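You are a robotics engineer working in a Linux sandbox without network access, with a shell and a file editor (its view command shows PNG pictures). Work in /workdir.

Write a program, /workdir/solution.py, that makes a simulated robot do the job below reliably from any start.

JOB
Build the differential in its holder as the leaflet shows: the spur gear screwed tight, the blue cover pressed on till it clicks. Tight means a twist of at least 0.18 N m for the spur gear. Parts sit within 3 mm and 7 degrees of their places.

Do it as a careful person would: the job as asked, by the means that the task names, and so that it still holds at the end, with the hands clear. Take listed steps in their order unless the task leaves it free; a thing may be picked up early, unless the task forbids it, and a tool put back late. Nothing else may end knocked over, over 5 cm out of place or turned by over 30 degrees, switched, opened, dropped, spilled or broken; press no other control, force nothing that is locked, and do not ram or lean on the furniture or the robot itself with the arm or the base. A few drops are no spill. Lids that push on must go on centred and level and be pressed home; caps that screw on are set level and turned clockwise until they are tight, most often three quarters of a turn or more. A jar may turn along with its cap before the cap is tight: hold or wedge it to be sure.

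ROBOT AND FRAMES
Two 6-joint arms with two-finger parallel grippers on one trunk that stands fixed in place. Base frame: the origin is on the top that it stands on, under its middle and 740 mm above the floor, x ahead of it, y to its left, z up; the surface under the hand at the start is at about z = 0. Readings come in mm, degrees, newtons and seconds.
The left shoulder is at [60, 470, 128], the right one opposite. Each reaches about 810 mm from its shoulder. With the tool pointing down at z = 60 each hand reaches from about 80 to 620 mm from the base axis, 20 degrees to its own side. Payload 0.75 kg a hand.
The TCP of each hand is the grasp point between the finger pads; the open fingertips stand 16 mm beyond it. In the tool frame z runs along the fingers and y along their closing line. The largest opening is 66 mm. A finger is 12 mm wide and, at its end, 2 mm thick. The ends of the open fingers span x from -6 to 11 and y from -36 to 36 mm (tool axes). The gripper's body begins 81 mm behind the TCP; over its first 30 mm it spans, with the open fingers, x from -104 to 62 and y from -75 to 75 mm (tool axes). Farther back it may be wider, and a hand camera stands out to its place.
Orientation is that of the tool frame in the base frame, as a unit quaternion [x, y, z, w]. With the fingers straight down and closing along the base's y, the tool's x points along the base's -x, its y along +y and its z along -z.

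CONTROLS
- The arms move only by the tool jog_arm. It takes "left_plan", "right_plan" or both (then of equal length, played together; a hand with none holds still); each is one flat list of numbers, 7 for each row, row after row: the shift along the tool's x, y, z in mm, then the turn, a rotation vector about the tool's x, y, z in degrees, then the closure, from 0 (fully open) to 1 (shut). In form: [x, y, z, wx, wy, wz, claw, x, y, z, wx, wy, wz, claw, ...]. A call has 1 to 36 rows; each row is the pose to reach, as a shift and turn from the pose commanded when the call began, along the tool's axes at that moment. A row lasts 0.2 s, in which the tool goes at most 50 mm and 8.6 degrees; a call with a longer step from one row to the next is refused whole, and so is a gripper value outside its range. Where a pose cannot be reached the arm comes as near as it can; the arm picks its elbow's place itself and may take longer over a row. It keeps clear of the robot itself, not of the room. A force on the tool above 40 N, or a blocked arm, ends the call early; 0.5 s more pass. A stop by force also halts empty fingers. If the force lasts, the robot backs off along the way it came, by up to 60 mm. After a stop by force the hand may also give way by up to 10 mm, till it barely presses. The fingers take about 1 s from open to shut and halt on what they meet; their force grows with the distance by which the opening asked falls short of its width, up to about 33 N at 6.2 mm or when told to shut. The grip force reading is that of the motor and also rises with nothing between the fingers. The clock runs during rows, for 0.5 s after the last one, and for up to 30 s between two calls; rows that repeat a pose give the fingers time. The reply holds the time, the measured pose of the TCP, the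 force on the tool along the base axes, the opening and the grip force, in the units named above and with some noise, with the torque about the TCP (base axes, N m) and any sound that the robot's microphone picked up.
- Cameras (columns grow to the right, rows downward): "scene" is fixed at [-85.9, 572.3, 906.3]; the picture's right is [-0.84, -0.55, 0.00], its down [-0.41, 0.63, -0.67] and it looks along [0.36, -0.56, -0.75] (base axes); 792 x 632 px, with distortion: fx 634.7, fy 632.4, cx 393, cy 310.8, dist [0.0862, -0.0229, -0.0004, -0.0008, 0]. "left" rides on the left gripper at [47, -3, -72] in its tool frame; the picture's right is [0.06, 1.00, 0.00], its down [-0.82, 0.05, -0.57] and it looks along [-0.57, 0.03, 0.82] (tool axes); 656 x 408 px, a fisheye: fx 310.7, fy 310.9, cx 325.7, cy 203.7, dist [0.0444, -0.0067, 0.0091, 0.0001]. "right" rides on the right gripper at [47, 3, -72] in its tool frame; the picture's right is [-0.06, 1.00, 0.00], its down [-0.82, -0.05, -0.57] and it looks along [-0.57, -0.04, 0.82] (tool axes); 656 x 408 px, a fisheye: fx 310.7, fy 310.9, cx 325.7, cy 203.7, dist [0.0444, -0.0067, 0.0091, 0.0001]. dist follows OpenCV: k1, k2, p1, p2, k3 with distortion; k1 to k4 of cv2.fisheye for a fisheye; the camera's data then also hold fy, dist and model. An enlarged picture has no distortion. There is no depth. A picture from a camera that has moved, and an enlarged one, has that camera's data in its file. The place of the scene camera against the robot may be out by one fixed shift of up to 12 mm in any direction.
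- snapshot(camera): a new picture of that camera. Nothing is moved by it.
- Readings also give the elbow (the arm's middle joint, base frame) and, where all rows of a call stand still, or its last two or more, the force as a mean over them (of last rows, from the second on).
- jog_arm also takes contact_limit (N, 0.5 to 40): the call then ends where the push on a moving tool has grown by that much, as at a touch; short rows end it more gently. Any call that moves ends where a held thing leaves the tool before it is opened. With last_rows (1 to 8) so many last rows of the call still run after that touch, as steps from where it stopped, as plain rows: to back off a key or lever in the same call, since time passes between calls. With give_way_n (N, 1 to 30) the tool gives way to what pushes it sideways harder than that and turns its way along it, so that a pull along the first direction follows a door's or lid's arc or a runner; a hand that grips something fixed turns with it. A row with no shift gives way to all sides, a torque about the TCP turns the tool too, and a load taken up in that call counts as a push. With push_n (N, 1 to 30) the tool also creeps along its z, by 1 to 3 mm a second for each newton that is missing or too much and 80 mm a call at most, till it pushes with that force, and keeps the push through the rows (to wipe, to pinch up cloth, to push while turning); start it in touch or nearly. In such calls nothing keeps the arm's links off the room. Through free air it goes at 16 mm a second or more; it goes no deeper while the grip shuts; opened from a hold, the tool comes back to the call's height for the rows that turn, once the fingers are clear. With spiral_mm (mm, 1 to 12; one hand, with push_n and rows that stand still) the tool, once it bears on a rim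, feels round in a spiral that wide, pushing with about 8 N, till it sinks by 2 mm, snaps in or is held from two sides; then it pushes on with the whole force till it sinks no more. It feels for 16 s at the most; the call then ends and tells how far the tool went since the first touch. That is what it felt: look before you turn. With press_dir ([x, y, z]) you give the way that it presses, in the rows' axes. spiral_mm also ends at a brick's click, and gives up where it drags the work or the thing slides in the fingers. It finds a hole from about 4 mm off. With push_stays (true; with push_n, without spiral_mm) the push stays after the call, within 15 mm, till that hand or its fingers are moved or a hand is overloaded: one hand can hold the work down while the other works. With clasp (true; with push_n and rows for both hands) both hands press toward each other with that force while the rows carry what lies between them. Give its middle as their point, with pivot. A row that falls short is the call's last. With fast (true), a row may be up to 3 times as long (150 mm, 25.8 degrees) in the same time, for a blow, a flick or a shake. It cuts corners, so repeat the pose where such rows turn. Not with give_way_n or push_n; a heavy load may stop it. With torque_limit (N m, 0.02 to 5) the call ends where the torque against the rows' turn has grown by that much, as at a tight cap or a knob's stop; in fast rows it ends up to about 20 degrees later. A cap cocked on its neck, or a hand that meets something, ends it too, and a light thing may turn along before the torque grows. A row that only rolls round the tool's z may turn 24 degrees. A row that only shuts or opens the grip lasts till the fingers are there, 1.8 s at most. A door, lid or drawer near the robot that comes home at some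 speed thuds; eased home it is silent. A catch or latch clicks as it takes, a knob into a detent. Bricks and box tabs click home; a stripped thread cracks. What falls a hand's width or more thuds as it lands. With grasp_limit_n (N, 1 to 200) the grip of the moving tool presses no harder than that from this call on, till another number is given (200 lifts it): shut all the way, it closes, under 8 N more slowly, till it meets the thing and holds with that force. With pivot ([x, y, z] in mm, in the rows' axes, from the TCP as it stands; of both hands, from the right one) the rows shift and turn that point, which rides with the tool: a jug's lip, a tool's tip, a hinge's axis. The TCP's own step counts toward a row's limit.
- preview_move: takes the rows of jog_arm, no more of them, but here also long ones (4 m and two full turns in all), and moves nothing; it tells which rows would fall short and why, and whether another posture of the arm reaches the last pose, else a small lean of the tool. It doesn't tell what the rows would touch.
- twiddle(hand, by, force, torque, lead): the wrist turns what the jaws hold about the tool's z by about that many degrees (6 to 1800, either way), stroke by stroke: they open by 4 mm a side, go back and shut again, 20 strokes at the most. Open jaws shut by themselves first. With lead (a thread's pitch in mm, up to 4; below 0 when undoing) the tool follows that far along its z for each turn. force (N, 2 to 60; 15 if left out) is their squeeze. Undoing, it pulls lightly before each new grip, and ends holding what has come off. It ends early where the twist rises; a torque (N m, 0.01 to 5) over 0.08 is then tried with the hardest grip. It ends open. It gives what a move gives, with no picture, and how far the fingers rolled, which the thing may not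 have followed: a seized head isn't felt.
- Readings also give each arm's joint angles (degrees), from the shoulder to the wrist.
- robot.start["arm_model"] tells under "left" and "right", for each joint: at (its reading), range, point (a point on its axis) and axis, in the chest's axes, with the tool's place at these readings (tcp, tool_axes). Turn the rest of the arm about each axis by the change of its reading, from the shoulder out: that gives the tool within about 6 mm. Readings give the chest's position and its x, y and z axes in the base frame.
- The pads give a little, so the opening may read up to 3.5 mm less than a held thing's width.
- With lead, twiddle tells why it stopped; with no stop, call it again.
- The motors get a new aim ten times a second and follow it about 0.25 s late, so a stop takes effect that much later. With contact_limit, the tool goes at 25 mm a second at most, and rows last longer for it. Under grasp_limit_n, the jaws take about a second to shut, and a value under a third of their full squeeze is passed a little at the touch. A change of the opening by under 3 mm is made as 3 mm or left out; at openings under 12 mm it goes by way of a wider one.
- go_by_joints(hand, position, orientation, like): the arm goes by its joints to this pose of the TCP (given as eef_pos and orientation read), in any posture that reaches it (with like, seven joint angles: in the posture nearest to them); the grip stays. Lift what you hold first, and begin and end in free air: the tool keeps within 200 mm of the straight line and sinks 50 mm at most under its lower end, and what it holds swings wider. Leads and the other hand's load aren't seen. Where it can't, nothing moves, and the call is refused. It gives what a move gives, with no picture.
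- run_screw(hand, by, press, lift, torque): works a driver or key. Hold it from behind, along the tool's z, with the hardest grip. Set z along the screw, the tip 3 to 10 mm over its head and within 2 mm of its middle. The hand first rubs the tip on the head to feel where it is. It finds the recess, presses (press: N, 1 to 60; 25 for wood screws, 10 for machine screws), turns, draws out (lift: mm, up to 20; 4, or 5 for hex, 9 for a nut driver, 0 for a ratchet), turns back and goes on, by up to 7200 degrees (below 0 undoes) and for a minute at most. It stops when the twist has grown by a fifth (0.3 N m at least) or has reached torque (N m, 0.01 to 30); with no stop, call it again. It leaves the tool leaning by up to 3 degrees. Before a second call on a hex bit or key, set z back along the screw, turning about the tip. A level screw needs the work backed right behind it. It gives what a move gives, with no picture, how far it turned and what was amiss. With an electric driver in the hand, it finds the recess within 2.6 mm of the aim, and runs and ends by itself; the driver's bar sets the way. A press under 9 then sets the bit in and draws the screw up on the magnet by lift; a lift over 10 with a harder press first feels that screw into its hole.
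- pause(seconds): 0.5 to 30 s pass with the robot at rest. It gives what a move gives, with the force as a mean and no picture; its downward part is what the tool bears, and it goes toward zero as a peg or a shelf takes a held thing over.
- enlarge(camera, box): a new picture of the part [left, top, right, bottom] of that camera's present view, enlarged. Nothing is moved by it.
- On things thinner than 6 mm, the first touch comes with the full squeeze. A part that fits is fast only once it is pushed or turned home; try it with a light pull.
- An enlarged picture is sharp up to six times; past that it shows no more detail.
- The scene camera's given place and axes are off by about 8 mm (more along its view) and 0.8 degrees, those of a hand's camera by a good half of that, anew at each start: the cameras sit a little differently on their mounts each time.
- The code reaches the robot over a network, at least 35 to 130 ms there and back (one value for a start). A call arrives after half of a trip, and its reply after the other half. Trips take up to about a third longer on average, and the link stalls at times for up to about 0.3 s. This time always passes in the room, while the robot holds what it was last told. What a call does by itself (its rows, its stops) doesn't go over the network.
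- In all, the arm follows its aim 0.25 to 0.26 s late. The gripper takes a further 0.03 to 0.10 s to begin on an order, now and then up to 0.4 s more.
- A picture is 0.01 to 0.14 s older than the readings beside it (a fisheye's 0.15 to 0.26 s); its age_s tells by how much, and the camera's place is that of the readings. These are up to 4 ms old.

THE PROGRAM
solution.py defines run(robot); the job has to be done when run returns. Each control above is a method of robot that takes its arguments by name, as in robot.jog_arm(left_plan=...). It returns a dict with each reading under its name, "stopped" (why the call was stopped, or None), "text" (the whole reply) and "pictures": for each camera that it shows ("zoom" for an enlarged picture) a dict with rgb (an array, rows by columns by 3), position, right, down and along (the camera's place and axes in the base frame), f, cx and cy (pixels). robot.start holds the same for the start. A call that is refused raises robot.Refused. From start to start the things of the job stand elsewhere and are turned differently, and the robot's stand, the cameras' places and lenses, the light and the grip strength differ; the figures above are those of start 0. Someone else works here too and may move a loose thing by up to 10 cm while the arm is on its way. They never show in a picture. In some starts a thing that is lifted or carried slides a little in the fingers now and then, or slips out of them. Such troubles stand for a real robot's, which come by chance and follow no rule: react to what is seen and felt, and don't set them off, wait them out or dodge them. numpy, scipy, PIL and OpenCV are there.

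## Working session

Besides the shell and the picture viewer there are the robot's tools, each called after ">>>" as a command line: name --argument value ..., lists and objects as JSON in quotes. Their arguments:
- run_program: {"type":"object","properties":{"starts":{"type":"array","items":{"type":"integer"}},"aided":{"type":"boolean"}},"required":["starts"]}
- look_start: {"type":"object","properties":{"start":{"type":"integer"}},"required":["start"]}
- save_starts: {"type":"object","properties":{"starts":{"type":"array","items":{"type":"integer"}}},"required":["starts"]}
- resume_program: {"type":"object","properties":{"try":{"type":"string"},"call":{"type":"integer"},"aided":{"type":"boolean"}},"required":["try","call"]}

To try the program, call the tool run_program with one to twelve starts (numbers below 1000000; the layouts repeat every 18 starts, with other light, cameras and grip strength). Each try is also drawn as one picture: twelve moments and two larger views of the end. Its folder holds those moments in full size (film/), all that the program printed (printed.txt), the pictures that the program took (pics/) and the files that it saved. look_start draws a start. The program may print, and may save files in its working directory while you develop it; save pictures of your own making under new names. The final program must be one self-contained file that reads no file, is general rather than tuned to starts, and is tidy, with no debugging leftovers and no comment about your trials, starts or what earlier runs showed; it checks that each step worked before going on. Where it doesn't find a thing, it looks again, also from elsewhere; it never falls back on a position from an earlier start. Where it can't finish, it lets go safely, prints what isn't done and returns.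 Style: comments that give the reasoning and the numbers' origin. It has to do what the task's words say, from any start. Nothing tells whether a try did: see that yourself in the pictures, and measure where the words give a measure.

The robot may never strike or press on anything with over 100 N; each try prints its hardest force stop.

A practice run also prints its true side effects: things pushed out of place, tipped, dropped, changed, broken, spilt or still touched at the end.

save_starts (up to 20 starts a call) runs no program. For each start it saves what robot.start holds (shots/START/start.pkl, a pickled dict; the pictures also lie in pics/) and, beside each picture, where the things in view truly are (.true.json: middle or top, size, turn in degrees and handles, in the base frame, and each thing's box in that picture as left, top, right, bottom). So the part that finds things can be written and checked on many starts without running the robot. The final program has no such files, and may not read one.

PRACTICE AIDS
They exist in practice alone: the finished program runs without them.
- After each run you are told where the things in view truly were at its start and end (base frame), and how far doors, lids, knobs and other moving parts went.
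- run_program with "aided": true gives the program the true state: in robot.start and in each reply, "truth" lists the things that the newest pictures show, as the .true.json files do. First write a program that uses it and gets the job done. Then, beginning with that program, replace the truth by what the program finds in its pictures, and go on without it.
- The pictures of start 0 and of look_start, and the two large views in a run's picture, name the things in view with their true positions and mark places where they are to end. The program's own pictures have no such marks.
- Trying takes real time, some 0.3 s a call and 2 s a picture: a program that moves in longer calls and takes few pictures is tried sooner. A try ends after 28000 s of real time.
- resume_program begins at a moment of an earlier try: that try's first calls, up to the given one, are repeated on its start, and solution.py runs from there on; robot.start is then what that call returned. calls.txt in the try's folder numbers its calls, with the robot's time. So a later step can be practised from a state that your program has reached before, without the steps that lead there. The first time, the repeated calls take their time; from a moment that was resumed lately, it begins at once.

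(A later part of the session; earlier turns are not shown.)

```bash
cd /workdir && cp data/final_041.py solution.py && sed -n 1,520p solution.py
```

```text
"""Builds the differential in its holder.

All measuring is done with enlarged pictures from the hands' cameras, by fitting the things' edges to them.
The program first calibrates each camera against its fingers and each arm against the holder, and looks
over the table for the eleven parts. Each part is then picked up, measured in the hand together with the
holder, lined up, lowered and checked on its seat; a part that was moved or lost is looked for again.
The spur gear is screwed on by its rim till the twist says it is tight, and the cover pressed till it clicks.

Units are mm, degrees, N and N m, in the base frame unless said otherwise.
"""
from dataclasses import dataclass, field
from itertools import combinations, product

import cv2
import numpy as np
from scipy.optimize import least_squares
from scipy.spatial.transform import Rotation

X, Y, Z = np.eye(3)
EDGE = 0.05                              # the gradient that counts as half an edge: about thrice the grain's


def unit(v):
    v = np.asarray(v, float)
    return v / (np.linalg.norm(v, axis=-1, keepdims=True) + 1e-12)


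def turn(vector):
    """Rotation matrix of a rotation vector in degrees."""
    return cv2.Rodrigues(np.radians(np.array(vector, float)))[0]


def turn_of(R):
    """Rotation vector, in degrees, of a rotation matrix."""
    return Rotation.from_matrix(R).as_rotvec(degrees=True)


def swing(a, b):
    """Smallest rotation vector (degrees) that takes direction a to direction b."""
    c = np.cross(unit(a), unit(b))
    return unit(c) * np.degrees(np.arctan2(np.linalg.norm(c), unit(a) @ unit(b)))


def wrap(angle, period=360.0):
    return (angle + period / 2) % period - period / 2


class Pose:
    """A rigid placement: p is the origin (mm), the columns of R are the axes."""

    def __init__(self, p=(0, 0, 0), R=np.eye(3)):
        self.p, self.R = np.array(p, float), np.array(R, float)

    def __mul__(self, other):
        return Pose(self.p + self.R @ other.p, self.R @ other.R)

    def __call__(self, points):
        return np.asarray(points, float) @ self.R.T + self.p

    def inv(self):
        return Pose(-self.R.T @ self.p, self.R.T)

    def moved(self, shift=(0, 0, 0), rotation=(0, 0, 0)):
        """Shifted, and turned about its own origin, both in the parent frame."""
        return Pose(self.p + shift, turn(rotation) @ self.R)

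    @property
    def axis(self):
        return self.R[:, 2]

    @property
    def yaw(self):
        R = turn(swing(self.axis, Z if self.axis[2] > 0 else -Z)) @ self.R
        return np.degrees(np.arctan2(R[1, 0], R[0, 0]))


def flat(x, y, z=0.0, yaw=0.0):
    return Pose((x, y, z), turn(Z * yaw))


def tilt_of(pose):
    return np.degrees(np.arccos(np.clip(pose.axis[2], -1, 1)))


def apart(a, b):
    """Distance on the table."""
    return np.linalg.norm((a - b)[:2])


class Shape:
    """Edges and rough solids of a thing, in its own frame (z up, origin under its middle)."""

    def __init__(self):
        self.curves, self.walls, self.solids = [], [], []

    def ring(self, r, z, at=(0, 0), keep=None):
        a = np.linspace(0, 2 * np.pi, max(16, int(2 * np.pi * r / 0.5)), endpoint=False)
        if keep is not None:
            a = a[keep(np.degrees(a))]
        c, s = np.cos(a), np.sin(a)
        self.curves.append((np.c_[at[0] + r * c, at[1] + r * s, z + 0 * a], np.c_[-s, c, 0 * a]))
        return self

    def line(self, a, b, trim=0.5):
        a, b = np.array(a, float), np.array(b, float)
        length = np.linalg.norm(b - a)
        s = np.arange(trim, length - trim + 1e-6, 0.5)[:, None] / length
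        self.curves.append((a + s * (b - a), np.tile((b - a) / length, (len(s), 1))))
        return self

    def wall(self, r, z0, z1, at=(0, 0)):
        """A cylinder's side, which shows as two outline strokes that depend on the view."""
        self.walls.append((r, np.array([*at, z0], float), np.array([*at, z1], float)))
        return self

    def tube(self, inner, outer, z0, z1, at=(0, 0)):
        """A solid that hides what lies behind it; a little undersize so that it spares its own edges."""
        def inside(P, m=0.25):
            r = np.hypot(P[..., 0] - at[0], P[..., 1] - at[1])
            return (r > (inner + m if inner else -1)) & (r < outer - m) & (P[..., 2] > z0 - 0.01) & (P[..., 2] < z1 - m)
        self.solids.append(inside)
        return self

    def block(self, low, high):
        low, high = np.array(low) + 0.25, np.array(high) - 0.25
        self.solids.append(lambda P: ((P > low) & (P < high)).all(-1))
        return self

    def add(self, other, pose, edges=True):
        if edges:
            self.curves += [(pose(P), T @ pose.R.T) for P, T in other.curves]
            self.walls += [(r, pose(a), pose(b)) for r, a, b in other.walls]
        back = pose.inv()
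        self.solids.append(lambda P: other.inside(back(P)))
        return self

    def inside(self, P):
        hit = np.zeros(P.shape[:-1], bool)
        for solid in self.solids:
            hit |= solid(P)
        return hit

    def edges(self, eye):
        """Edge points and their tangents, with the outlines as seen from eye."""
        curves = list(self.curves)
        for r, a, b in self.walls:
            axis = unit(b - a)
            d = eye - a - (eye - a) @ axis * axis
            reach = np.linalg.norm(d)
            if reach > 1.3 * r:
                for side in (1, -1):
                    out = r * (r / reach * unit(d) + side * np.sqrt(1 - (r / reach) ** 2) * np.cross(axis, unit(d)))
                    curves += Shape().line(a + out, b + out).curves
        return np.vstack([c[0] for c in curves]), np.vstack([c[1] for c in curves])


def camera_pose(picture):
    axes = np.array([picture[k] for k in ("right", "down", "along")], float).T
    return Pose(picture["position"], Rotation.from_matrix(axes).as_matrix())


class View:
    """An enlarged (so undistorted) picture, with the means to find shapes in it."""

    def __init__(self, picture):
        self.rgb = np.ascontiguousarray(picture["rgb"])
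        self.cam = camera_pose(picture)
        self.f, self.c = float(picture["f"]), np.array([picture["cx"], picture["cy"]], float)
        self.size = np.array(self.rgb.shape[1::-1])
        self.blockers = []
        self._tensors = {}

    def project(self, P):
        Q = (np.asarray(P) - self.cam.p) @ self.cam.R
        return self.f * Q[..., :2] / np.maximum(Q[..., 2:], 1.0) + self.c

    def ray(self, uv):
        d = (np.asarray(uv, float) - self.c) / self.f
        return unit(np.concatenate([d, np.ones(d.shape[:-1] + (1,))], -1) @ self.cam.R.T)

    def pixel_mm(self, point):
        return (point - self.cam.p) @ self.cam.axis / self.f

    def tensor(self, blur):
        """Colour gradients' outer product. The square root evens out grain between dark and light."""
        if blur not in self._tensors:
            image = cv2.GaussianBlur(np.sqrt(self.rgb.astype(np.float32) + 6), (0, 0), blur)
            gx, gy = (cv2.Sobel(image, cv2.CV_32F, *d) * (blur / 8) for d in ((1, 0), (0, 1)))
            self._tensors[blur] = np.dstack([(gx * gx).mean(2), (gx * gy).mean(2), (gy * gy).mean(2)])
        return self._tensors[blur]

    def contrast(self, uv, normal, blur):
        """Gradient across an edge of this normal at uv (2-D arrays of points), less that along it."""
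        t = cv2.remap(self.tensor(blur), uv.astype(np.float32), None, cv2.INTER_LINEAR)
        nx, ny = normal[..., 0], normal[..., 1]
        across = t[..., 0] * nx * nx + 2 * t[..., 1] * nx * ny + t[..., 2] * ny * ny
        along = t[..., 0] + t[..., 2] - across
        return np.maximum(np.sqrt(np.maximum(across, 0)) - 1.5 * np.sqrt(np.maximum(along, 0)), 0)

    def visible(self, shape, pose, count):
        """About count edge points of the shape (own frame) that nothing known hides, with tangents."""
        eye = pose.inv()(self.cam.p)
        P, T = shape.edges(eye)
        uv = self.project(pose(P))
        keep = np.flatnonzero(((uv > 4) & (uv < self.size - 5)).all(1))
        keep = keep[::max(1, len(keep) // (2 * count))]
        P, T = P[keep], T[keep]
        steps = np.r_[0.5:6:0.6, 6:30:1.2, 30:130:2.5]
        rays = P[:, None] + steps[:, None] * unit(eye - P)[:, None]
        hidden = shape.inside(rays).any(1)
        for other, place in self.blockers:
            hidden |= other.inside((place.inv() * pose)(rays)).any(1)
        return P[~hidden], T[~hidden]

    def normals(self, P, T):
        uv = self.project(P)
        d = unit(self.project(P + 0.05 * T) - uv)
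        return uv, np.stack([-d[..., 1], d[..., 0]], -1)

    def scores(self, shape, pose, shifts, blur, count=150):
        """Mean edge support (0 to 1) of the shape at pose, for each of many shifts."""
        P, T = self.visible(shape, pose, count)
        if len(P) < 12:
            return np.zeros(len(shifts))
        P = pose(P)
        _, normal = self.normals(P, T @ pose.R.T)
        out = []
        for i in range(0, len(shifts), 4000):
            e = self.contrast(self.project(P + shifts[i:i + 4000, None]), normal, blur)
            out.append((e / (e + EDGE)).mean(1))
        return np.concatenate(out)

    def refine(self, shape, start, prior=None, spread=(5.0, 5.0), reach=6.0, count=350):
        """Pull the shape's edges onto the picture's, from reach pixels away.

        Each edge point weighs all the gradient peaks on its normal by strength and nearness, and the
        nearness scale shrinks round by round. spread (mm, degrees; one value or three of each) says how
        far the pose may be from prior. The result carries the share of edge points that found an edge."""
        prior = prior or start
        stiffness = 1 / np.r_[np.broadcast_to(spread[0], 3), np.radians(np.broadcast_to(spread[1], 3))] ** 2
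        pose = Pose(start.p, start.R)
        pose.support, pose.points = 0.0, 0
        scales = np.r_[np.geomspace(max(reach / 2, 0.8), 0.7, 6), 0.7]
        for i, scale in enumerate(scales):
            if i % 3 == 0:
                P0, T0 = self.visible(shape, pose, count)
            if len(P0) < 20:
                break
            P = pose(P0)
            uv, normal = self.normals(P, T0 @ pose.R.T)
            s = np.arange(-np.ceil(3 * scale + 1), np.ceil(3 * scale + 1) + 0.1, 0.5)
            e = self.contrast(uv[:, None] + s[:, None] * normal[:, None], normal[:, None], 1.0)
            left, mid, right = e[:, :-2], e[:, 1:-1], e[:, 2:]
            peak = (mid > left) & (mid >= right)
            place = s[1:-1] + 0.25 * (left - right) / np.minimum(left - 2 * mid + right, -1e-9) * peak
            strength = peak * mid ** 2 / (mid ** 2 + EDGE ** 2)
            Q = (P - self.cam.p) @ self.cam.R
            g = np.c_[normal, -(normal * Q[:, :2]).sum(1) / Q[:, 2]] * (self.f / Q[:, 2:]) @ self.cam.R.T
            J = np.c_[g, np.cross(P - pose.p, g)]
            offset = np.r_[pose.p - prior.p, np.radians(turn_of(pose.R @ prior.R.T))]
            step = np.zeros(6)
            for _ in range(5):
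                near = strength * np.exp(-0.5 * ((place - (J @ step)[:, None]) / scale) ** 2)
                total = near.sum(1)
                aim = (near * place).sum(1) / (total + 1e-9)
                # Neighbouring points share their errors, so the picture counts as 40 measurements.
                w = total / (total + 0.3) * 40 / len(P) / (0.5 * scale) ** 2
                H = J.T @ (w[:, None] * J) + np.diag(stiffness)
                step = np.linalg.solve(H, J.T @ (w * aim) - stiffness * offset)
            pose = pose.moved(step[:3], np.degrees(step[3:]))
            pose.support, pose.points = float(np.minimum(total, 1).mean()), len(P)
        return pose

    def search(self, shape, guess, span, yaws=(0,), tilts=((0, 0),), depths=(0,), spread=(5.0, 5.0), tries=3):
        """The best fit within span mm of the guess, trying it turned, tilted and at other distances."""
        pixel = max(self.pixel_mm(guess.p), 0.05)
        blur = 1.5 if span < 60 * pixel else 2.5
        axis = np.arange(-span, span + 1e-6, blur * pixel * 1.2)
        plane = np.stack(np.meshgrid(axis, axis, [0.0]), -1).reshape(-1, 3)
        sight = unit(guess.p - self.cam.p)
        found = []
        for yaw, tilt, depth in product(yaws, tilts, depths):
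            start = (guess * flat(0, 0, 0, yaw)).moved(sight * depth, (*tilt, 0))
            s = self.scores(shape, start, plane, blur, 100).reshape(len(axis), -1)
            tops = np.flatnonzero(s >= cv2.dilate(s, np.ones((5, 5))))
            found += [(s.flat[k], start.moved(plane[k])) for k in tops[np.argsort(-s.flat[tops])[:tries]]]
        found.sort(key=lambda f: -f[0])
        fits = [self.refine(shape, start, spread=spread, reach=3 * blur) for _, start in found[:tries]]
        return max(fits, key=lambda f: f.support)


class Overhead:
    """A picture laid flat on the table, for spotting round things anywhere in it.

    A thing is told by its marks: (feature, inner radius, outer radius, height, full value). Seen from a
    camera at height H, a ring at height z lies on the table as a ring H / (H - z) times as large."""

    CELL = 0.7                   # mm a pixel

    def __init__(self, view, level):
        self.level, self.eye = level, view.cam.p - Z * level
        rays = view.ray(view.size * np.array([[0, 0], [0, 1], [1, 0], [1, 1]]))
        corners = np.clip(rays[:, :2] / np.maximum(-rays[:, 2:], 0.1), -1.2, 1.2) * self.eye[2]
        self.origin = corners.min(0)
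        x, y = np.meshgrid(*map(np.arange, self.origin, corners.max(0), [self.CELL] * 2))
        uv = view.project(view.cam.p + np.dstack([x, y, 0 * x - self.eye[2]])).astype(np.float32)
        image = cv2.remap(cv2.GaussianBlur(view.rgb.astype(np.float32), (0, 0), 0.8), uv, None,
                          cv2.INTER_LINEAR, borderMode=cv2.BORDER_REPLICATE)
        self.shown = ((uv > 2) & (uv < view.size - 3)).all(2).astype(np.float32)
        gx, gy = (cv2.Scharr(np.sqrt(image + 6), cv2.CV_32F, *d) / 32 for d in ((1, 0), (0, 1)))
        square = (gx * gx + gy * gy).mean(2) + 1e-9
        # The soft shade in a bore or round a foot is no edge: only what a blur takes away counts.
        soft = sum(cv2.GaussianBlur(g, (0, 0), 2) ** 2 for g in (gx, gy)).mean(2)
        sharp = np.maximum(np.sqrt(square) - np.sqrt(soft), 0) ** 2
        strength = self.shown * sharp / (sharp + EDGE ** 2) / square
        # An edge's direction as a doubled angle, so that it is the same from dark to light and back.
        self.edges = strength * (gx * gx - gy * gy).mean(2), strength * 2 * (gx * gy).mean(2)
        self.textures = {"busy": np.hypot(*self.edges), "plain": self.shown - np.hypot(*self.edges)}
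        r, g, b = np.moveaxis(np.log(image + 12), 2, 0)
        self.colours = {"red": r - g, "gold": np.minimum(r, g + 0.2) - b, "green": g - np.maximum(r, b), "blue": b - r}

    def mark(self, feature, inner, outer, height, full):
        """How well the mark shows (0 to 1) for a thing standing at each pixel."""
        scale = self.eye[2] / (self.eye[2] - height)
        n = int((outer + 7) * scale / self.CELL)
        y, x = np.mgrid[-n:n + 1, -n:n + 1] * (self.CELL / scale)
        radius, angle = np.hypot(x, y), np.arctan2(y, x)

        def band(inner, outer):
            weight = np.exp(-0.5 * (np.maximum(np.abs(radius - (inner + outer) / 2) - (outer - inner) / 2, 0) / 0.5) ** 2)
            return weight / weight.sum()

        def mean(image, kernel):
            return cv2.filter2D(image, -1, kernel, borderType=cv2.BORDER_CONSTANT)

        if feature in self.colours:              # against its surround, which takes out any colour cast
            value = mean(self.colours[feature], band(inner, outer) - band(outer + 3, outer + 6))
            value *= mean(self.shown, band(inner, outer)) > 0.6
        elif feature in self.textures:
            value = mean(self.textures[feature], band(inner, outer))
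        else:
            value = sum(mean(edge, band(inner, outer) * wave(2 * angle)) for edge, wave in zip(self.edges, (np.cos, np.sin)))
            value *= {"ring": 1, "teeth": -1}[feature]
        back = np.c_[scale * np.eye(2), (scale - 1) * self.origin / self.CELL]
        value = cv2.warpAffine(value, back, value.shape[::-1], flags=cv2.INTER_LINEAR | cv2.WARP_INVERSE_MAP)
        return np.clip(value / full, 0, 1)

    def peaks(self, score, count):
        """The highest peaks of a score, as (row, column, point on the table)."""
        rows, columns = np.nonzero((score >= cv2.dilate(score, np.ones((31, 31)))) & (score > 0.1))
        points = np.c_[self.eye[:2] + self.origin + self.CELL * np.c_[columns, rows], np.full(len(rows), self.level)]
        return [(rows[k], columns[k], points[k]) for k in np.argsort(-score[rows, columns])[:count]]

    def spots(self, marks, count):
        """The likeliest places of a thing with these marks, each with its likeness: the marks' geometric mean."""
        score = cv2.GaussianBlur(np.prod([self.mark(*mark) for mark in marks], 0) ** (1 / len(marks)), (0, 0), 0.7)
        return [(score[row, column], flat(*point)) for row, column, point in self.peaks(score, count)]

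    def lying_cups(self, count):
        """The likeliest middles of a cup on its side, each with the way in which its shaft points.

        Body and shaft each show two straight sides, and there are few such edges beside them."""
        ways, scores = [turn(Z * yaw) @ X for yaw in range(0, 360, 10)], []
        for way in ways:
            (x, y), across = way[:2], np.cross(Z, way)
            stroke = cv2.line(np.zeros((27, 27), np.float32), *((round(13 + d * x), round(13 + d * y)) for d in (-13, 13)), 1)
            side = cv2.dilate(self.edges[0] * float(y * y - x * x) - self.edges[1] * float(2 * x * y), np.ones((3, 3)))
            side = np.clip(cv2.filter2D(side, -1, stroke / stroke.sum()) / 0.7, 0, 1)

            def pair(along, radius):
                return [np.roll(side, -np.round((along * way + r * across)[:2] / self.CELL).astype(int), (1, 0))
                        for r in (radius, -radius)]
            beside = np.mean(pair(12, 11) + pair(-11, 15), 0)
            scores.append(cv2.GaussianBlur(np.prod(pair(-11, 9.6) + pair(12, 5.4), 0) ** 0.25 * (1 - 0.4 * beside), (0, 0), 1.0))
        scores = np.array(scores)
        return [(point, ways[scores[:, row, column].argmax()]) for row, column, point in self.peaks(scores.max(0), count)]


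# ---------------------------------------------------------------------------------------------------
# The things. All sizes are in mm and were measured from close pictures of them.

UPSIDE_DOWN = turn(X * 180)


def rings(*pairs, **where):
    shape = Shape()
    for r, z in pairs:
        shape.ring(r, z, **where)
    return shape


def flipped(shape, height):
    return Shape().add(shape, Pose((0, 0, height), UPSIDE_DOWN))


def cup_shape():
    """Shaft up."""
    shape = rings((9, 24), (5, 24), (5, 44.8), (3.8, 46), (9, 0.9), (8.2, 0), (6, 0))
    return shape.wall(9, 1, 23.6).wall(5, 24.4, 44.8).tube(6, 9, 0.4, 14).tube(0, 9, 14, 24).tube(0, 5, 23, 45.4)


def bearing_shape():
    shape = rings((13.4, 8), (12.3, 8), (10, 8), (9, 8), (14, 7.4), (8.2, 7.2), (14, 0.55))
    return shape.wall(14, 0.8, 7.2).tube(8.2, 14, 0.5, 7.5)


def bevel_shape():
    """Teeth up."""
    def cone(P):
        r, z = np.hypot(P[..., 0], P[..., 1]), P[..., 2]
        bore = 5.5 + np.maximum(0, np.abs(z - 4) - 3)
        return (r > bore) & (r < 17.4) & (z > 0.25) & (z < 7.75) & (z < 2.4 + (18 - r) * 0.58)
    shape = rings((9, 8), (6.25, 8), (5.2, 7), (17.7, 3.1), (17.5, 0), (6.25, 0), (5.2, 1))
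    shape.solids.append(cone)
    return shape


def spider_shape():
    """Origin in the middle of the cross, pins along x and y."""
    def cone(P):
        z = P[..., 2]
        return (z > 9.9) & (z < 16.5) & (np.hypot(P[..., 0], P[..., 1]) < 0.4 * z + 0.2)
    arm = rings((2.3, 22.1), (7, 16.75)).wall(2.5, 4.2, 9.2).wall(2.5, 17.4, 21.6).tube(0, 2.5, 0, 22.1)
    arm.solids.append(cone)
    for k in range(10):
        for y in (-0.52, 0.52):
            tooth = flat(0, 0, 0, 18 + 36 * k)
            arm.line(tooth([5, y, 9.45]), tooth([8.22, y, 16.15]))
    shape = Shape().block([-3.5] * 3, [3.5] * 3)
    for k in range(4):
        quarter = flat(0, 0, 0, 90 * k)
        shape.line(quarter([3.5, -3.5, 3.5]), quarter([3.5, 3.5, 3.5])).add(arm, quarter * Pose(R=turn(Y * 90)))
    return shape


def case_shape():
    """Flats across x and y, slots on the diagonals."""
    def body(P):
        x, y, z = np.abs(P[..., 0]), np.abs(P[..., 1]), P[..., 2]
        r = np.hypot(x, y)
        wall = (r > 19.3) & ((z < 23.7) | (np.abs(x - y) > 4.6) & ((z < 27.7) | (z < 37.2) & (r < 22.2)))
        return (z > 9.2) & (np.maximum(x, y) < 23.7) & (r < 26.7) & ((r > 5.5) & (z < 13.7) | wall)
    shape = rings((19, 37), (20, 38), (21.7, 38), (22.5, 37.2), keep=lambda a: np.abs(wrap(a - 45, 90)) > 10.3)
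    shape.ring(5.2, 14).solids.append(body)
    for z in (9, 28):
        shape.ring(27, z, keep=lambda a: np.abs(wrap(a, 90)) > 28)
    for k in range(4):
        side, slot = flat(0, 0, 0, 90 * k), flat(0, 0, 0, 90 * k + 45)
        for z in (9, 28):
            shape.line(side([24, -12.4, z]), side([24, 12.4, z]))
        for s in (1, -1):
            shape.line(side([24, 12.4 * s, 9]), side([24, 12.4 * s, 28]))
            for x in (18.8, 22.3):
                shape.line(slot([x, 2.9 * s, 28.3]), slot([x, 2.9 * s, 37]))
    return shape


def spur_shape():
    shape = rings((23.5, 14), (24.5, 13), (8, 14), (8, 21.2), (7.2, 22), (6.2, 22), (5.2, 21))
    return shape.wall(8, 14, 21.1).tube(5.3, 26.5, 0, 12).tube(5.3, 24, 0, 13.8).tube(5.6, 8, 0, 21.5)


def holder_shape():
    """The plate's long side and the jaws lie along y."""
    shape = rings((21.65, 34.8), (21.93, 8.25), (15.56, 35), (14.2, 33.7), (14.2, 32.1), (10.64, 32.1), (9.44, 30.8))
    shape.wall(22, 8.3, 34.3).tube(14.3, 22, 0, 34).tube(9.5, 22, 0, 31.3).block([-39.4, -54.1, -1], [39.4, 54.1, 7.8])
    for s in (1, -1):
        shape.line([39.44 * s, -53, 7.8], [39.44 * s, 53, 7.8]).line([-38, 54.13 * s, 7.8], [38, 54.13 * s, 7.8])
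        for y, z in ((33, 50), (26.5, 50), (24.5, 48)):
            shape.line([-10.5, y * s, z], [10.5, y * s, z])
        shape.block([-10.85, min(24.5 * s, 33 * s), 0], [10.85, max(24.5 * s, 33 * s), 49])
        for t in (1, -1):
            shape.ring(3.7, 11.4, (30 * t, 45.3 * s)).line([10.85 * t, 26.6 * s, 50], [10.85 * t, 32.5 * s, 50])
            for y in (24.5, 33):
                shape.line([10.85 * t, y * s, 8.8], [10.85 * t, y * s, 47.8])
    return shape


HOLDER = holder_shape()
SEAL = rings((26.8, 3), (23, 2.9), (23, 0.3), (27, 0.6)).tube(23, 27, 0, 3)
COVER = rings((17.22, 10.5), (10.45, 10.5), (9.55, 9.6), (9.55, 8.4), (17.45, 0.1))
COVER.wall(17.5, 0, 10.1).tube(9.6, 17.5, 8.4, 10.2).tube(14.2, 17.5, 0, 10.2)

# In the tool frame the fingertips are edges along x at z = TIP; PINCH is midway between them.
TIP, TIP_FAR, TIP_NEAR = 16.0, -1.35, 8.9
PINCH = np.array([(TIP_FAR + TIP_NEAR) / 2, 0, TIP])
BODY = [(x, y, -81) for x in (-104, -50, 0, 62) for y in (-75, -25, 25, 75)]     # the gripper's underside


def finger_shape(opening):
    """Both fingers in the tool frame: wedges that thicken and widen from the tips toward the wrist."""
    def wedges(P, margin=0.6):
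        x, y, h = P[..., 0], np.abs(P[..., 1]) - opening / 2, TIP - P[..., 2]
        return ((h > -margin) & (h < 70) & (y > 0.085 * h - margin) & (y < np.minimum(1 + 0.43 * h, 28) + margin)
                & (x > TIP_FAR - 0.32 * h - margin) & (x < TIP_NEAR + 0.21 * h + margin))
    shape = Shape()
    shape.solids.append(wedges)
    return shape


def finger_outline(opening):
    """The fingers' edges that the hand's camera sees best: tip, both sides, and the cut-out's point."""
    shape = Shape()
    for mirror in ([1, 1, 1], [1, -1, 1]):
        near, far = np.array([TIP_NEAR, opening / 2, TIP]), np.array([TIP_FAR, opening / 2, TIP])
        outer, point = near + [0, 1.04, 0], near + [-6.16, 1.66, -18]
        for start, run in ((near, far - near), (far, [-9.6, 2.55, -30]), (outer, [6.18, 12.84, -30]),
                           (point, [-4.18, 1.18, -12]), (point, [2.3, 1.2, -12])):
            shape.line(start * mirror, (start + run) * mirror)
    return shape


# ---------------------------------------------------------------------------------------------------
# The arms.

DOWN = np.diag([-1.0, 1.0, -1.0])
OPEN = 66.0
JOINTS = [0, 1, 3, 4, 5, 6]              # the readings hold a seventh joint that never moves
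# Measured by ramping each joint: how far it sags under gravity and trails through friction (degrees;
# the shoulder's are for 500 mm of reach and grow with it), and its stiffness (N m per radian).
```

```bash
cd /workdir && sed -n 520,900p solution.py
```

```text
# the shoulder's are for 500 mm of reach and grow with it), and its stiffness (N m per radian).
SAG = np.array([0, -1.1, -0.55, 0, -0.1, 0])
FRICTION = np.array([0.25, 0.65, 0.5, 0.08, 0.15, 0.2])
STIFFNESS = np.array([40.0, 140.0, 130.0, 10.0, 37.0, 10.0])
# Upper arm and forearm make 606 mm; at 578 the elbow is still bent by 35 degrees.
STRETCH, WRIST = 578.0, np.array([0, 0, -200.0])
# The part of a hand's picture round and beyond the fingertips, and one with room for a ring held by its wall.
NEAR_BOX, WIDE_BOX = (178, 0, 478, 250), (120, 0, 470, 250)


class Trouble(Exception):
    """A step didn't go as planned; it may be tried again."""


def between(a, b, share):
    return Pose(a.p + share * (b.p - a.p), turn(share * turn_of(b.R @ a.R.T)) @ a.R)


def gap(a, b):
    """Distance (mm) and angle (degrees) between two poses."""
    return np.linalg.norm(b.p - a.p), np.linalg.norm(turn_of(b.R @ a.R.T))


def bearing_of(v):
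    return np.degrees(np.arctan2(v[1], v[0]))


def hand_at(point, facing, lean=0.0):
    """Tool pose with the fingertips at point. facing is the compass bearing toward which the camera
    looks; lean tips the fingers that way, about their closing line."""
    R = turn(Z * facing) @ turn(-Y * lean) @ DOWN
    return Pose(np.array(point, float) - R @ PINCH, R)


class Arm:
    """One arm. Its readings are off by a fixed angle in each joint (offset, found by Job.calibrate);
    pose and all goals are true poses, with that taken out."""

    def __init__(self, robot, side):
        self.robot, self.side = robot, side
        start = robot.start
        model = start["arm_model"][side]
        chest = Pose(start["chest position"], np.array(start["chest axes"]).T)
        self.zero, self.limits = np.array(model["at"])[JOINTS], np.array(model["range"])[JOINTS]
        self.points = chest(np.array(model["point"])[JOINTS])
        self.axes = unit(np.array(model["axis"])[JOINTS] @ chest.R.T)
        self.tool = chest * Pose(model["tcp"], Rotation.from_matrix(np.array(model["tool_axes"]).T).as_matrix())
        self.shoulder, self.sign = self.points[1], np.sign(self.points[1][1])
        self.offset, self.trim, self.heard = np.zeros(6), np.zeros((3, 6)), ""
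        self.take(start)
        self.eye = self.pose.inv() * camera_pose(start["pictures"][side])
        self.claw = 0.0
        self.elbow_limit = -np.inf               # the least y that the elbow may have
        self.aim_q, self.aim = self.q, self.pose  # the last command, as joint angles and as a pose

    def take(self, reply):
        """Note a reply. Pose and joint angles both come rounded; together they give finer angles."""
        self.reply, self.width = reply, reply[self.side + "_gripper_width"]
        self.force, self.moment = np.array(reply[self.side + "_wrist_force"]), np.array(reply[self.side + "_moment"])
        self.heard += str(reply.get("heard") or "")
        read = Pose(reply[self.side + "_eef_pos"], Rotation.from_quat(reply[self.side + "_orientation"]).as_matrix())
        q = np.array(reply[self.side + "_joint angles"], float)[JOINTS]
        pose, J = self.forward(q)
        rows = np.vstack([np.radians(J[:3]), J[3:], np.eye(6)])
        self.q = q + np.linalg.lstsq(rows, np.r_[read.p - pose.p, turn_of(read.R @ pose.R.T), np.zeros(6)], rcond=None)[0]

    @property
    def pose(self):
        return self.forward(self.q + self.offset)[0]

    @property
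    def tips(self):
        return self.pose(PINCH)

    def forward(self, q):
        """The tool's pose at these joint angles, and its Jacobian (mm and radians per radian)."""
        chain, axes, points = Pose(), [], []
        for axis, point, angle in zip(self.axes, self.points, q - self.zero):
            axes.append(chain.R @ axis)
            points.append(chain(point))
            R = turn(axis * angle)
            chain = chain * Pose(point - R @ point, R)
        pose = chain * self.tool
        return pose, np.c_[np.cross(axes, pose.p - np.array(points)), axes].T

    def inverse(self, pose, q):
        """Joint angles for a pose, by Newton's method from q."""
        q = np.array(q, float)
        for _ in range(30):
            now, J = self.forward(q)
            step = np.degrees(np.linalg.solve(J, np.r_[pose.p - now.p, np.radians(turn_of(pose.R @ now.R.T))]))
            size = np.abs(step).max()
            q += step * min(1, 15 / (size + 1e-9))
            if size < 0.05:
                return q
        raise Trouble("a pose is out of reach")

    def outward(self, point):
        return bearing_of(point - self.shoulder)

    def stretch(self, pose):
        return np.linalg.norm(pose(WRIST) - self.shoulder)

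    def posture(self, pose):
        """True joint angles for a pose: elbow up, and the wrist rolled by less than half a turn."""
        if self.stretch(pose) > STRETCH + 18:
            raise Trouble("a pose is out of reach")
        q = np.array([0, 20.0, 75, 0, 85, 0])
        q[0] = self.axes[0, 2] * wrap(self.outward(pose(WRIST)) - self.outward(self.forward(q)[0].p))
        now, J = self.forward(q)
        q[5] = np.sign(J[5, 5]) * wrap(pose.yaw - now.yaw)
        q = self.inverse(pose, q)
        if (q < self.limits[:, 0] + 3).any() or (q > self.limits[:, 1] - 3).any():
            raise Trouble("a pose is beyond a joint's range")
        base, shoulder = (turn(self.axes[k] * (q - self.offset - self.zero)[k]) for k in (0, 1))
        if (self.shoulder + base @ shoulder @ (self.points[2] - self.shoulder))[1] < self.elbow_limit:
            raise Trouble("the elbow would touch the wall")
        return q

    def reaches(self, *poses):
        try:
            return all(self.posture(pose) is not None for pose in poses)
        except Trouble:
            return False

    def allows(self, pose):
        """Whether the robot gets there without meeting itself, with some room for the arm's sag."""
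        pose = pose.moved(8 * unit((self.shoulder - pose.p) * [1, 1, 0]) - 4 * Z)
        if not self.reaches(pose):
            return False
        way = np.linspace(self.q, self.posture(pose) - self.offset, 4)[1:]
        reply = self.robot.preview_move(**self.rows([self.forward(q)[0] for q in way]))
        return "fall short" not in reply["text"]

    def raised(self, pose, height):
        """The pose with its fingertips at this height at least, and as much nearer or farther as that takes."""
        pose = pose.moved(Z * max(0, height - pose(PINCH)[2]))
        out = unit((pose(WRIST) - self.shoulder) * [1, 1, 0])
        return next(filter(self.reaches, (pose.moved(out * d) for d in sorted(range(-80, 81, 10), key=abs))), pose)

    def ahead(self, q, way):
        """The aim that brings the joints to the readings q, when each comes there in this way (1, -1 or 0)."""
        reach = np.linalg.norm((self.forward(q)[0].p - self.shoulder)[:2]) / 500
        return q + (SAG + FRICTION * way) * [1, reach, 1, 1, 1, 1] + self.trim[way, range(6)]

    def anchor(self):
        """Rows count from the commanded pose, which no reading tells; so command a known one."""
        self.aim_q = self.ahead(self.q, np.zeros(6, int))
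        self.aim = self.forward(self.aim_q)[0]
        try:
            self.take(self.robot.go_by_joints(hand=self.side, position=self.aim.p.tolist(),
                                              orientation=Rotation.from_matrix(self.aim.R).as_quat().tolist()))
        except self.robot.Refused:
            self.aim_q = self.q.copy()
            self.aim = self.forward(self.q)[0]

    def rows(self, poses):
        steps = [self.aim.inv() * pose for pose in poses]
        return {self.side + "_plan": [float(v) for step in steps for v in (*step.p, *turn_of(step.R), self.claw)]}

    def send(self, aims, **options):
        """Command a run of joint aims, cut up to suit the limits on rows (50 mm, 8.6 degrees) and calls."""
        poses = [self.aim]
        for q in aims:
            last, pose = poses[-1], self.forward(q)[0]
            distance, angle = gap(last, pose)
            n = int(max(distance / 45, angle / 8.3)) + 1
            poses += [between(last, pose, (i + 1) / n) for i in range(n)]
        for i in range(1, len(poses), 36):
            try:
                self.take(self.robot.jog_arm(**self.rows(poses[i:i + 36]), **options))
            except self.robot.Refused as why:
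                raise Trouble(str(why))
            self.aim = poses[:i + 36][-1]
            if self.reply["stopped"]:
                why = self.reply["stopped"]
                self.anchor()
                raise Trouble(why)
        self.aim_q = np.array(aims[-1])

    def load(self, force, q):
        """The turn of the joints' aims (degrees) that presses the fingertips with this force."""
        pose, J = self.forward(q)
        torque = J.T @ np.r_[force, np.cross(pose.R @ PINCH, force)] / 1000
        return np.degrees(torque / STIFFNESS)

    def move(self, goal, speed=30.0, touching=False, push=0.0):
        """Go straight to goal, at up to speed mm a row, easing in and out.

        With push, the move ends pressing down with so many newtons; the aims for that come from the
        joints' stiffness, since an aim that merely lay deeper would also shove sideways."""
        start, first, last = self.pose, self.q + self.offset, self.posture(goal)
        distance = np.linalg.norm(goal.p - start.p)
        n = int(max(1.5 * distance / speed, np.abs(last - first)[3:].max() / 5, 0.8 * np.sqrt(distance), push / 2)) + 2
        t = np.arange(1, n + 1) / n
        shares, path = t * t * (3 - 2 * t), [first]
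        for share in shares:
            R = self.forward(first + share * (last - first))[0].R
            path.append(self.inverse(Pose(start.p + share * (goal.p - start.p), R), path[-1]))
        moving, aims, bend = np.ptp(path, axis=0) > 0.05, [], self.load(-Z * push, last)
        for share, before, q in zip(shares, path, path[1:]):
            way = (np.sign(q - before) * moving).astype(int)
            aims.append(self.ahead(q - self.offset, way) + share * bend)
        self.send(aims + aims[-1:])
        if not (touching or push):
            error = last - self.offset - self.q
            if np.abs(error).max() > 4 or np.linalg.norm(self.pose.p - goal.p) > 20:
                self.anchor()
                raise Trouble("the arm didn't get where it was sent")
            self.trim[way, range(6)] += 0.2 * np.clip(error, -0.5, 0.5) * moving
            self.trim = np.clip(self.trim, -0.5, 0.5)

    def settle(self, goal, across=1.0, height=1.0, tries=10, speed=15.0, **options):
        """Move, and repeat while the fingertips are off: each command lands with about 1 mm of scatter."""
        for k in range(tries):
            self.move(goal, speed, **options)
            error = (self.tips - goal(PINCH)) / (1 + 0.06 * k)
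            if np.linalg.norm(error[:2]) < across and abs(error[2]) < height:
                break

    def shift(self, by, **options):
        self.move(self.pose.moved(by), **options)

    def roll(self, angle, step, lead=0.0, **options):
        """Turn the last joint alone, clockwise as seen from above, sinking by lead mm for each turn."""
        J = self.forward(self.q)[1]
        sink = np.degrees(np.linalg.solve(J, [0, 0, -lead / 360, 0, 0, 0]))
        way = sink - np.sign(J[5, 5]) * np.eye(6)[5]
        n = int(np.ceil(abs(angle) / step))
        self.send([self.aim_q + way * angle * min(i + 1, n) / n for i in range(n + 1)], **options)

    def grip(self, opening, **options):
        self.claw = float(np.clip(1 - opening / OPEN, 0, 1))
        self.send([self.aim_q] * 2, **options)

    def look(self, box=NEAR_BOX):
        view = View(self.robot.enlarge(camera=self.side, box=list(box))["pictures"]["zoom"])
        view.tool = self.pose
        view.cam = view.tool * self.eye
        view.blockers = [(finger_shape(self.width), view.tool)]
        return view

    def calibrate_eye(self):
        """The camera's given place is some millimetres off; its view of the fingers puts that right."""
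        view = self.look()
        view.cam, view.blockers = self.eye, []
        fit = view.search(finger_outline(self.width), Pose(), 14, depths=np.arange(-12, 13, 3), spread=(6, 0.5))
        if fit.support > 0.55:
            self.eye = fit.inv() * self.eye
        return fit.support > 0.55


# ---------------------------------------------------------------------------------------------------
# The parts, in the leaflet's order.

@dataclass(eq=False)
class Part:
    """stops, release and seat are heights of the part's origin above the table, on the holder's axis."""
    name: str
    shape: Shape
    marks: list                  # how it looks from above (see Overhead); full values are typical readings
    radius: float
    height: float
    width: float                 # its width between the fingertips,
    grip: float                  # and their height on it
    stops: tuple                 # where it is lined up: just above each close fit
    release: float               # where it is let go
    seat: float                  # where it then comes to rest
    corners: float = None        # if not round: its turn against the holder, every 90 degrees
    facings: tuple = (60, 75, 45, 90)    # the hand's bearings against the holder that keep it off the jaws
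    base: float = 0.0            # its origin's height when it lies on the table
    gape: float = 14.0           # by how much the fingers open wider than it
    wall: float = 0.0            # if it is taken by its wall: the radius midway between the open fingers
    place: Pose = None           # where it lies, if that is known
    carried: bool = False        # whether a hand has had it
    misses: list = field(default_factory=list)   # places where it was thought to be, and wasn't
    grasps: list = field(default_factory=list)   # the hand's bearings in the grasps tried at this place

    @property
    def opening(self):
        return min(OPEN, self.width + self.gape)

    @property
    def box(self):
        return WIDE_BOX if self.wall else NEAR_BOX

    def missed(self):
        self.misses.append(self.place.p)
        self.place, self.grasps = None, []

    @property
    def slender(self):
        return self.height > 4 * self.radius

    def middle(self, pose):
        return pose(Z * (self.height - self.base) / 2)

    def extent(self):
        """The upright cylinder round it where it lies: x, y, radius, top."""
        middle, tilt = self.middle(self.place), np.radians(tilt_of(self.place))
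        c, s, half = abs(np.cos(tilt)), np.sin(tilt), (self.height + self.base) / 2
        return np.array([*middle[:2], max(self.radius, self.radius * c + half * s), middle[2] + half * c + self.radius * s])

    def seek(self, view, guess, span, depths=(0,), spread=(6, 4), turns=(-10, -5, 0, 5, 10)):
        """Fit it near the guess; if that fits badly, it may lie tilted, on an edge or a seat."""
        square = self.corners is not None
        fit = view.search(self.shape, guess, span, turns if square else (0,), depths=depths, spread=spread)
        if fit.support < 0.46:
            other = view.search(self.shape, flat(*guess.p, guess.yaw), span, np.arange(-40, 41, 10) if square else (0,),
                                TILTS, spread=(spread[0], 8), tries=8)
            if other.support > fit.support + 0.04:
                return other
        return fit


TILTS = [(0, 0)] + [(turn(Z * a) @ X * tilt)[:2] for tilt, n in ((15, 6), (30, 12)) for a in np.arange(n) * 360 / n]


def make_parts():
    cup, bearing, bevel = cup_shape(), bearing_shape(), bevel_shape()
    bearing_marks = [("gold", 10.2, 12.1, 8, 0.65), ("ring", 12.3, 12.3, 8, 0.75), ("ring", 10, 10, 8, 0.75)]
    return [
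        Part("lower drive cup", cup, [("ring", 3.8, 5, 45.4, 0.35), ("ring", 9, 9, 24, 0.42), ("ring", 9, 9, 1, 0.28)],
             radius=9, height=46, width=10, grip=35, stops=(37,), release=9.5, seat=8),
        Part("lower bearing", bearing, bearing_marks,
             radius=14, height=8, width=28, grip=3.5, stops=(57, 38), release=33, seat=32, facings=(75, 90, 60)),
        Part("case", case_shape(), [("red", 8, 24, 26, 1.3)],
             radius=27, height=38, width=48, grip=21, stops=(57,), release=32.5, seat=32, corners=0, facings=(90,)),
        # The fingers don't fit into the case beside a bevel gear; it drops the rest, guided by the wall.
        Part("lower bevel gear", bevel, [("teeth", 10.5, 16.5, 5.5, 0.6), ("ring", 5.2, 6.25, 7.5, 0.7)],
             radius=18, height=8, width=35.6, grip=0.3, stops=(73.5,), release=71, seat=46),
        # Taken by the backs of two pinions, well above the pins (radius 2.5): a touch on a pin tips it.
        Part("spider", spider_shape(), [("gold", 10, 16, 3, 0.5), ("teeth", 10, 16, 5, 0.35)],
             radius=22, height=8, width=33.5, grip=3.9, stops=(75.5,), release=68, seat=58.5,
             corners=45, facings=(45,), base=7.5, gape=8),
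        Part("upper bevel gear", flipped(bevel, 8),
             [("ring", 17.5, 17.5, 7.5, 0.65), ("plain", 8, 9.5, 8, 0.9), ("ring", 5.2, 6.25, 7.5, 0.6)],
             radius=18, height=8, width=35.6, grip=4.7, stops=(73,), release=66.5, seat=63),
        # Soft, so taken by its wall. The inner finger clears the boss in it from a radius of 21.7 mm on,
        # and the ring itself up to about 23: it is aimed at 22.3.
        Part("seal ring", SEAL, [("green", 23.5, 26.5, 3, 0.45), ("ring", 27, 27, 3, 0.7), ("ring", 23, 23, 3, 0.7)],
             radius=27, height=3, width=4, grip=0.3, stops=(74,), release=71.5, seat=60, gape=3.2, wall=25.9),
        Part("spur gear", spur_shape(),
             [("busy", 25, 28, 11, 0.7), ("teeth", 26, 28, 9, 0.15), ("plain", 13, 21, 14, 0.9), ("ring", 6.2, 8, 21.5, 0.4)],
             radius=28.5, height=22, width=16, grip=16, stops=(75,), release=67.3, seat=67.5),
        Part("upper bearing", bearing, bearing_marks,
             radius=14, height=8, width=28, grip=3, stops=(88,), release=77.5, seat=77),
        Part("cover", COVER, [("blue", 11, 17, 10.5, 1.2), ("ring", 17.2, 17.2, 10.5, 0.7), ("ring", 10, 10, 10.5, 0.7)],
             radius=17.5, height=10.5, width=35, grip=4, stops=(88,), release=79, seat=78),
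        Part("upper drive cup", flipped(cup, 46), [("ring", 8.2, 9, 46, 0.4), ("ring", 6, 6, 46, 0.4), ("busy", 9, 9, 22, 0.55)],
             radius=9, height=46, width=18, grip=35, stops=(89,), release=64, seat=63),
    ]


def sightings(view, parts):
    """All that looks like one of the parts in a picture from above, as (quality, part, pose)."""
    overhead, found = Overhead(view, 9.0), []    # things lie from 0 to 18 mm up
    for part in parts:
        for score, spot in overhead.spots(part.marks, 6):
            if score < 0.55:
                continue
            fit = part.seek(view, spot, 3, (-8, 0, 8), (10, 2), np.arange(-40, 41, 10))
            quality = score * fit.support
            if part.slender:                     # from straight above, an empty seat looks like a cup
                quality *= min(1, np.linalg.norm(swing(Z, view.cam.p - fit.p)) / 16)
            if quality > 0.28 and -8 < fit.p[2] - part.base < 32:
                # From this far a small tilt is more likely an error; the close look will tell.
                found.append((quality, part, fit if tilt_of(fit) > 8 else flat(*fit.p, fit.yaw)))
        if part.slender and part.carried:        # a dropped cup may have fallen over
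            for (middle, way), end in product(overhead.lying_cups(10), (1, -1)):
                lying = Pose(middle - end * way * part.height / 2, turn(swing(Z, end * way)))
                fit = view.search(part.shape, lying, 7, depths=(-8, 0, 8), spread=(10, 6))
                if fit.support > 0.43 and fit.points > 300 and -3 < part.middle(fit)[2] < 30:
                    found.append((0.85 * fit.support, part, fit))
    return found


# ---------------------------------------------------------------------------------------------------
# The bench: where things are, and how the hands get about among them.

def facing_of(tool):
```

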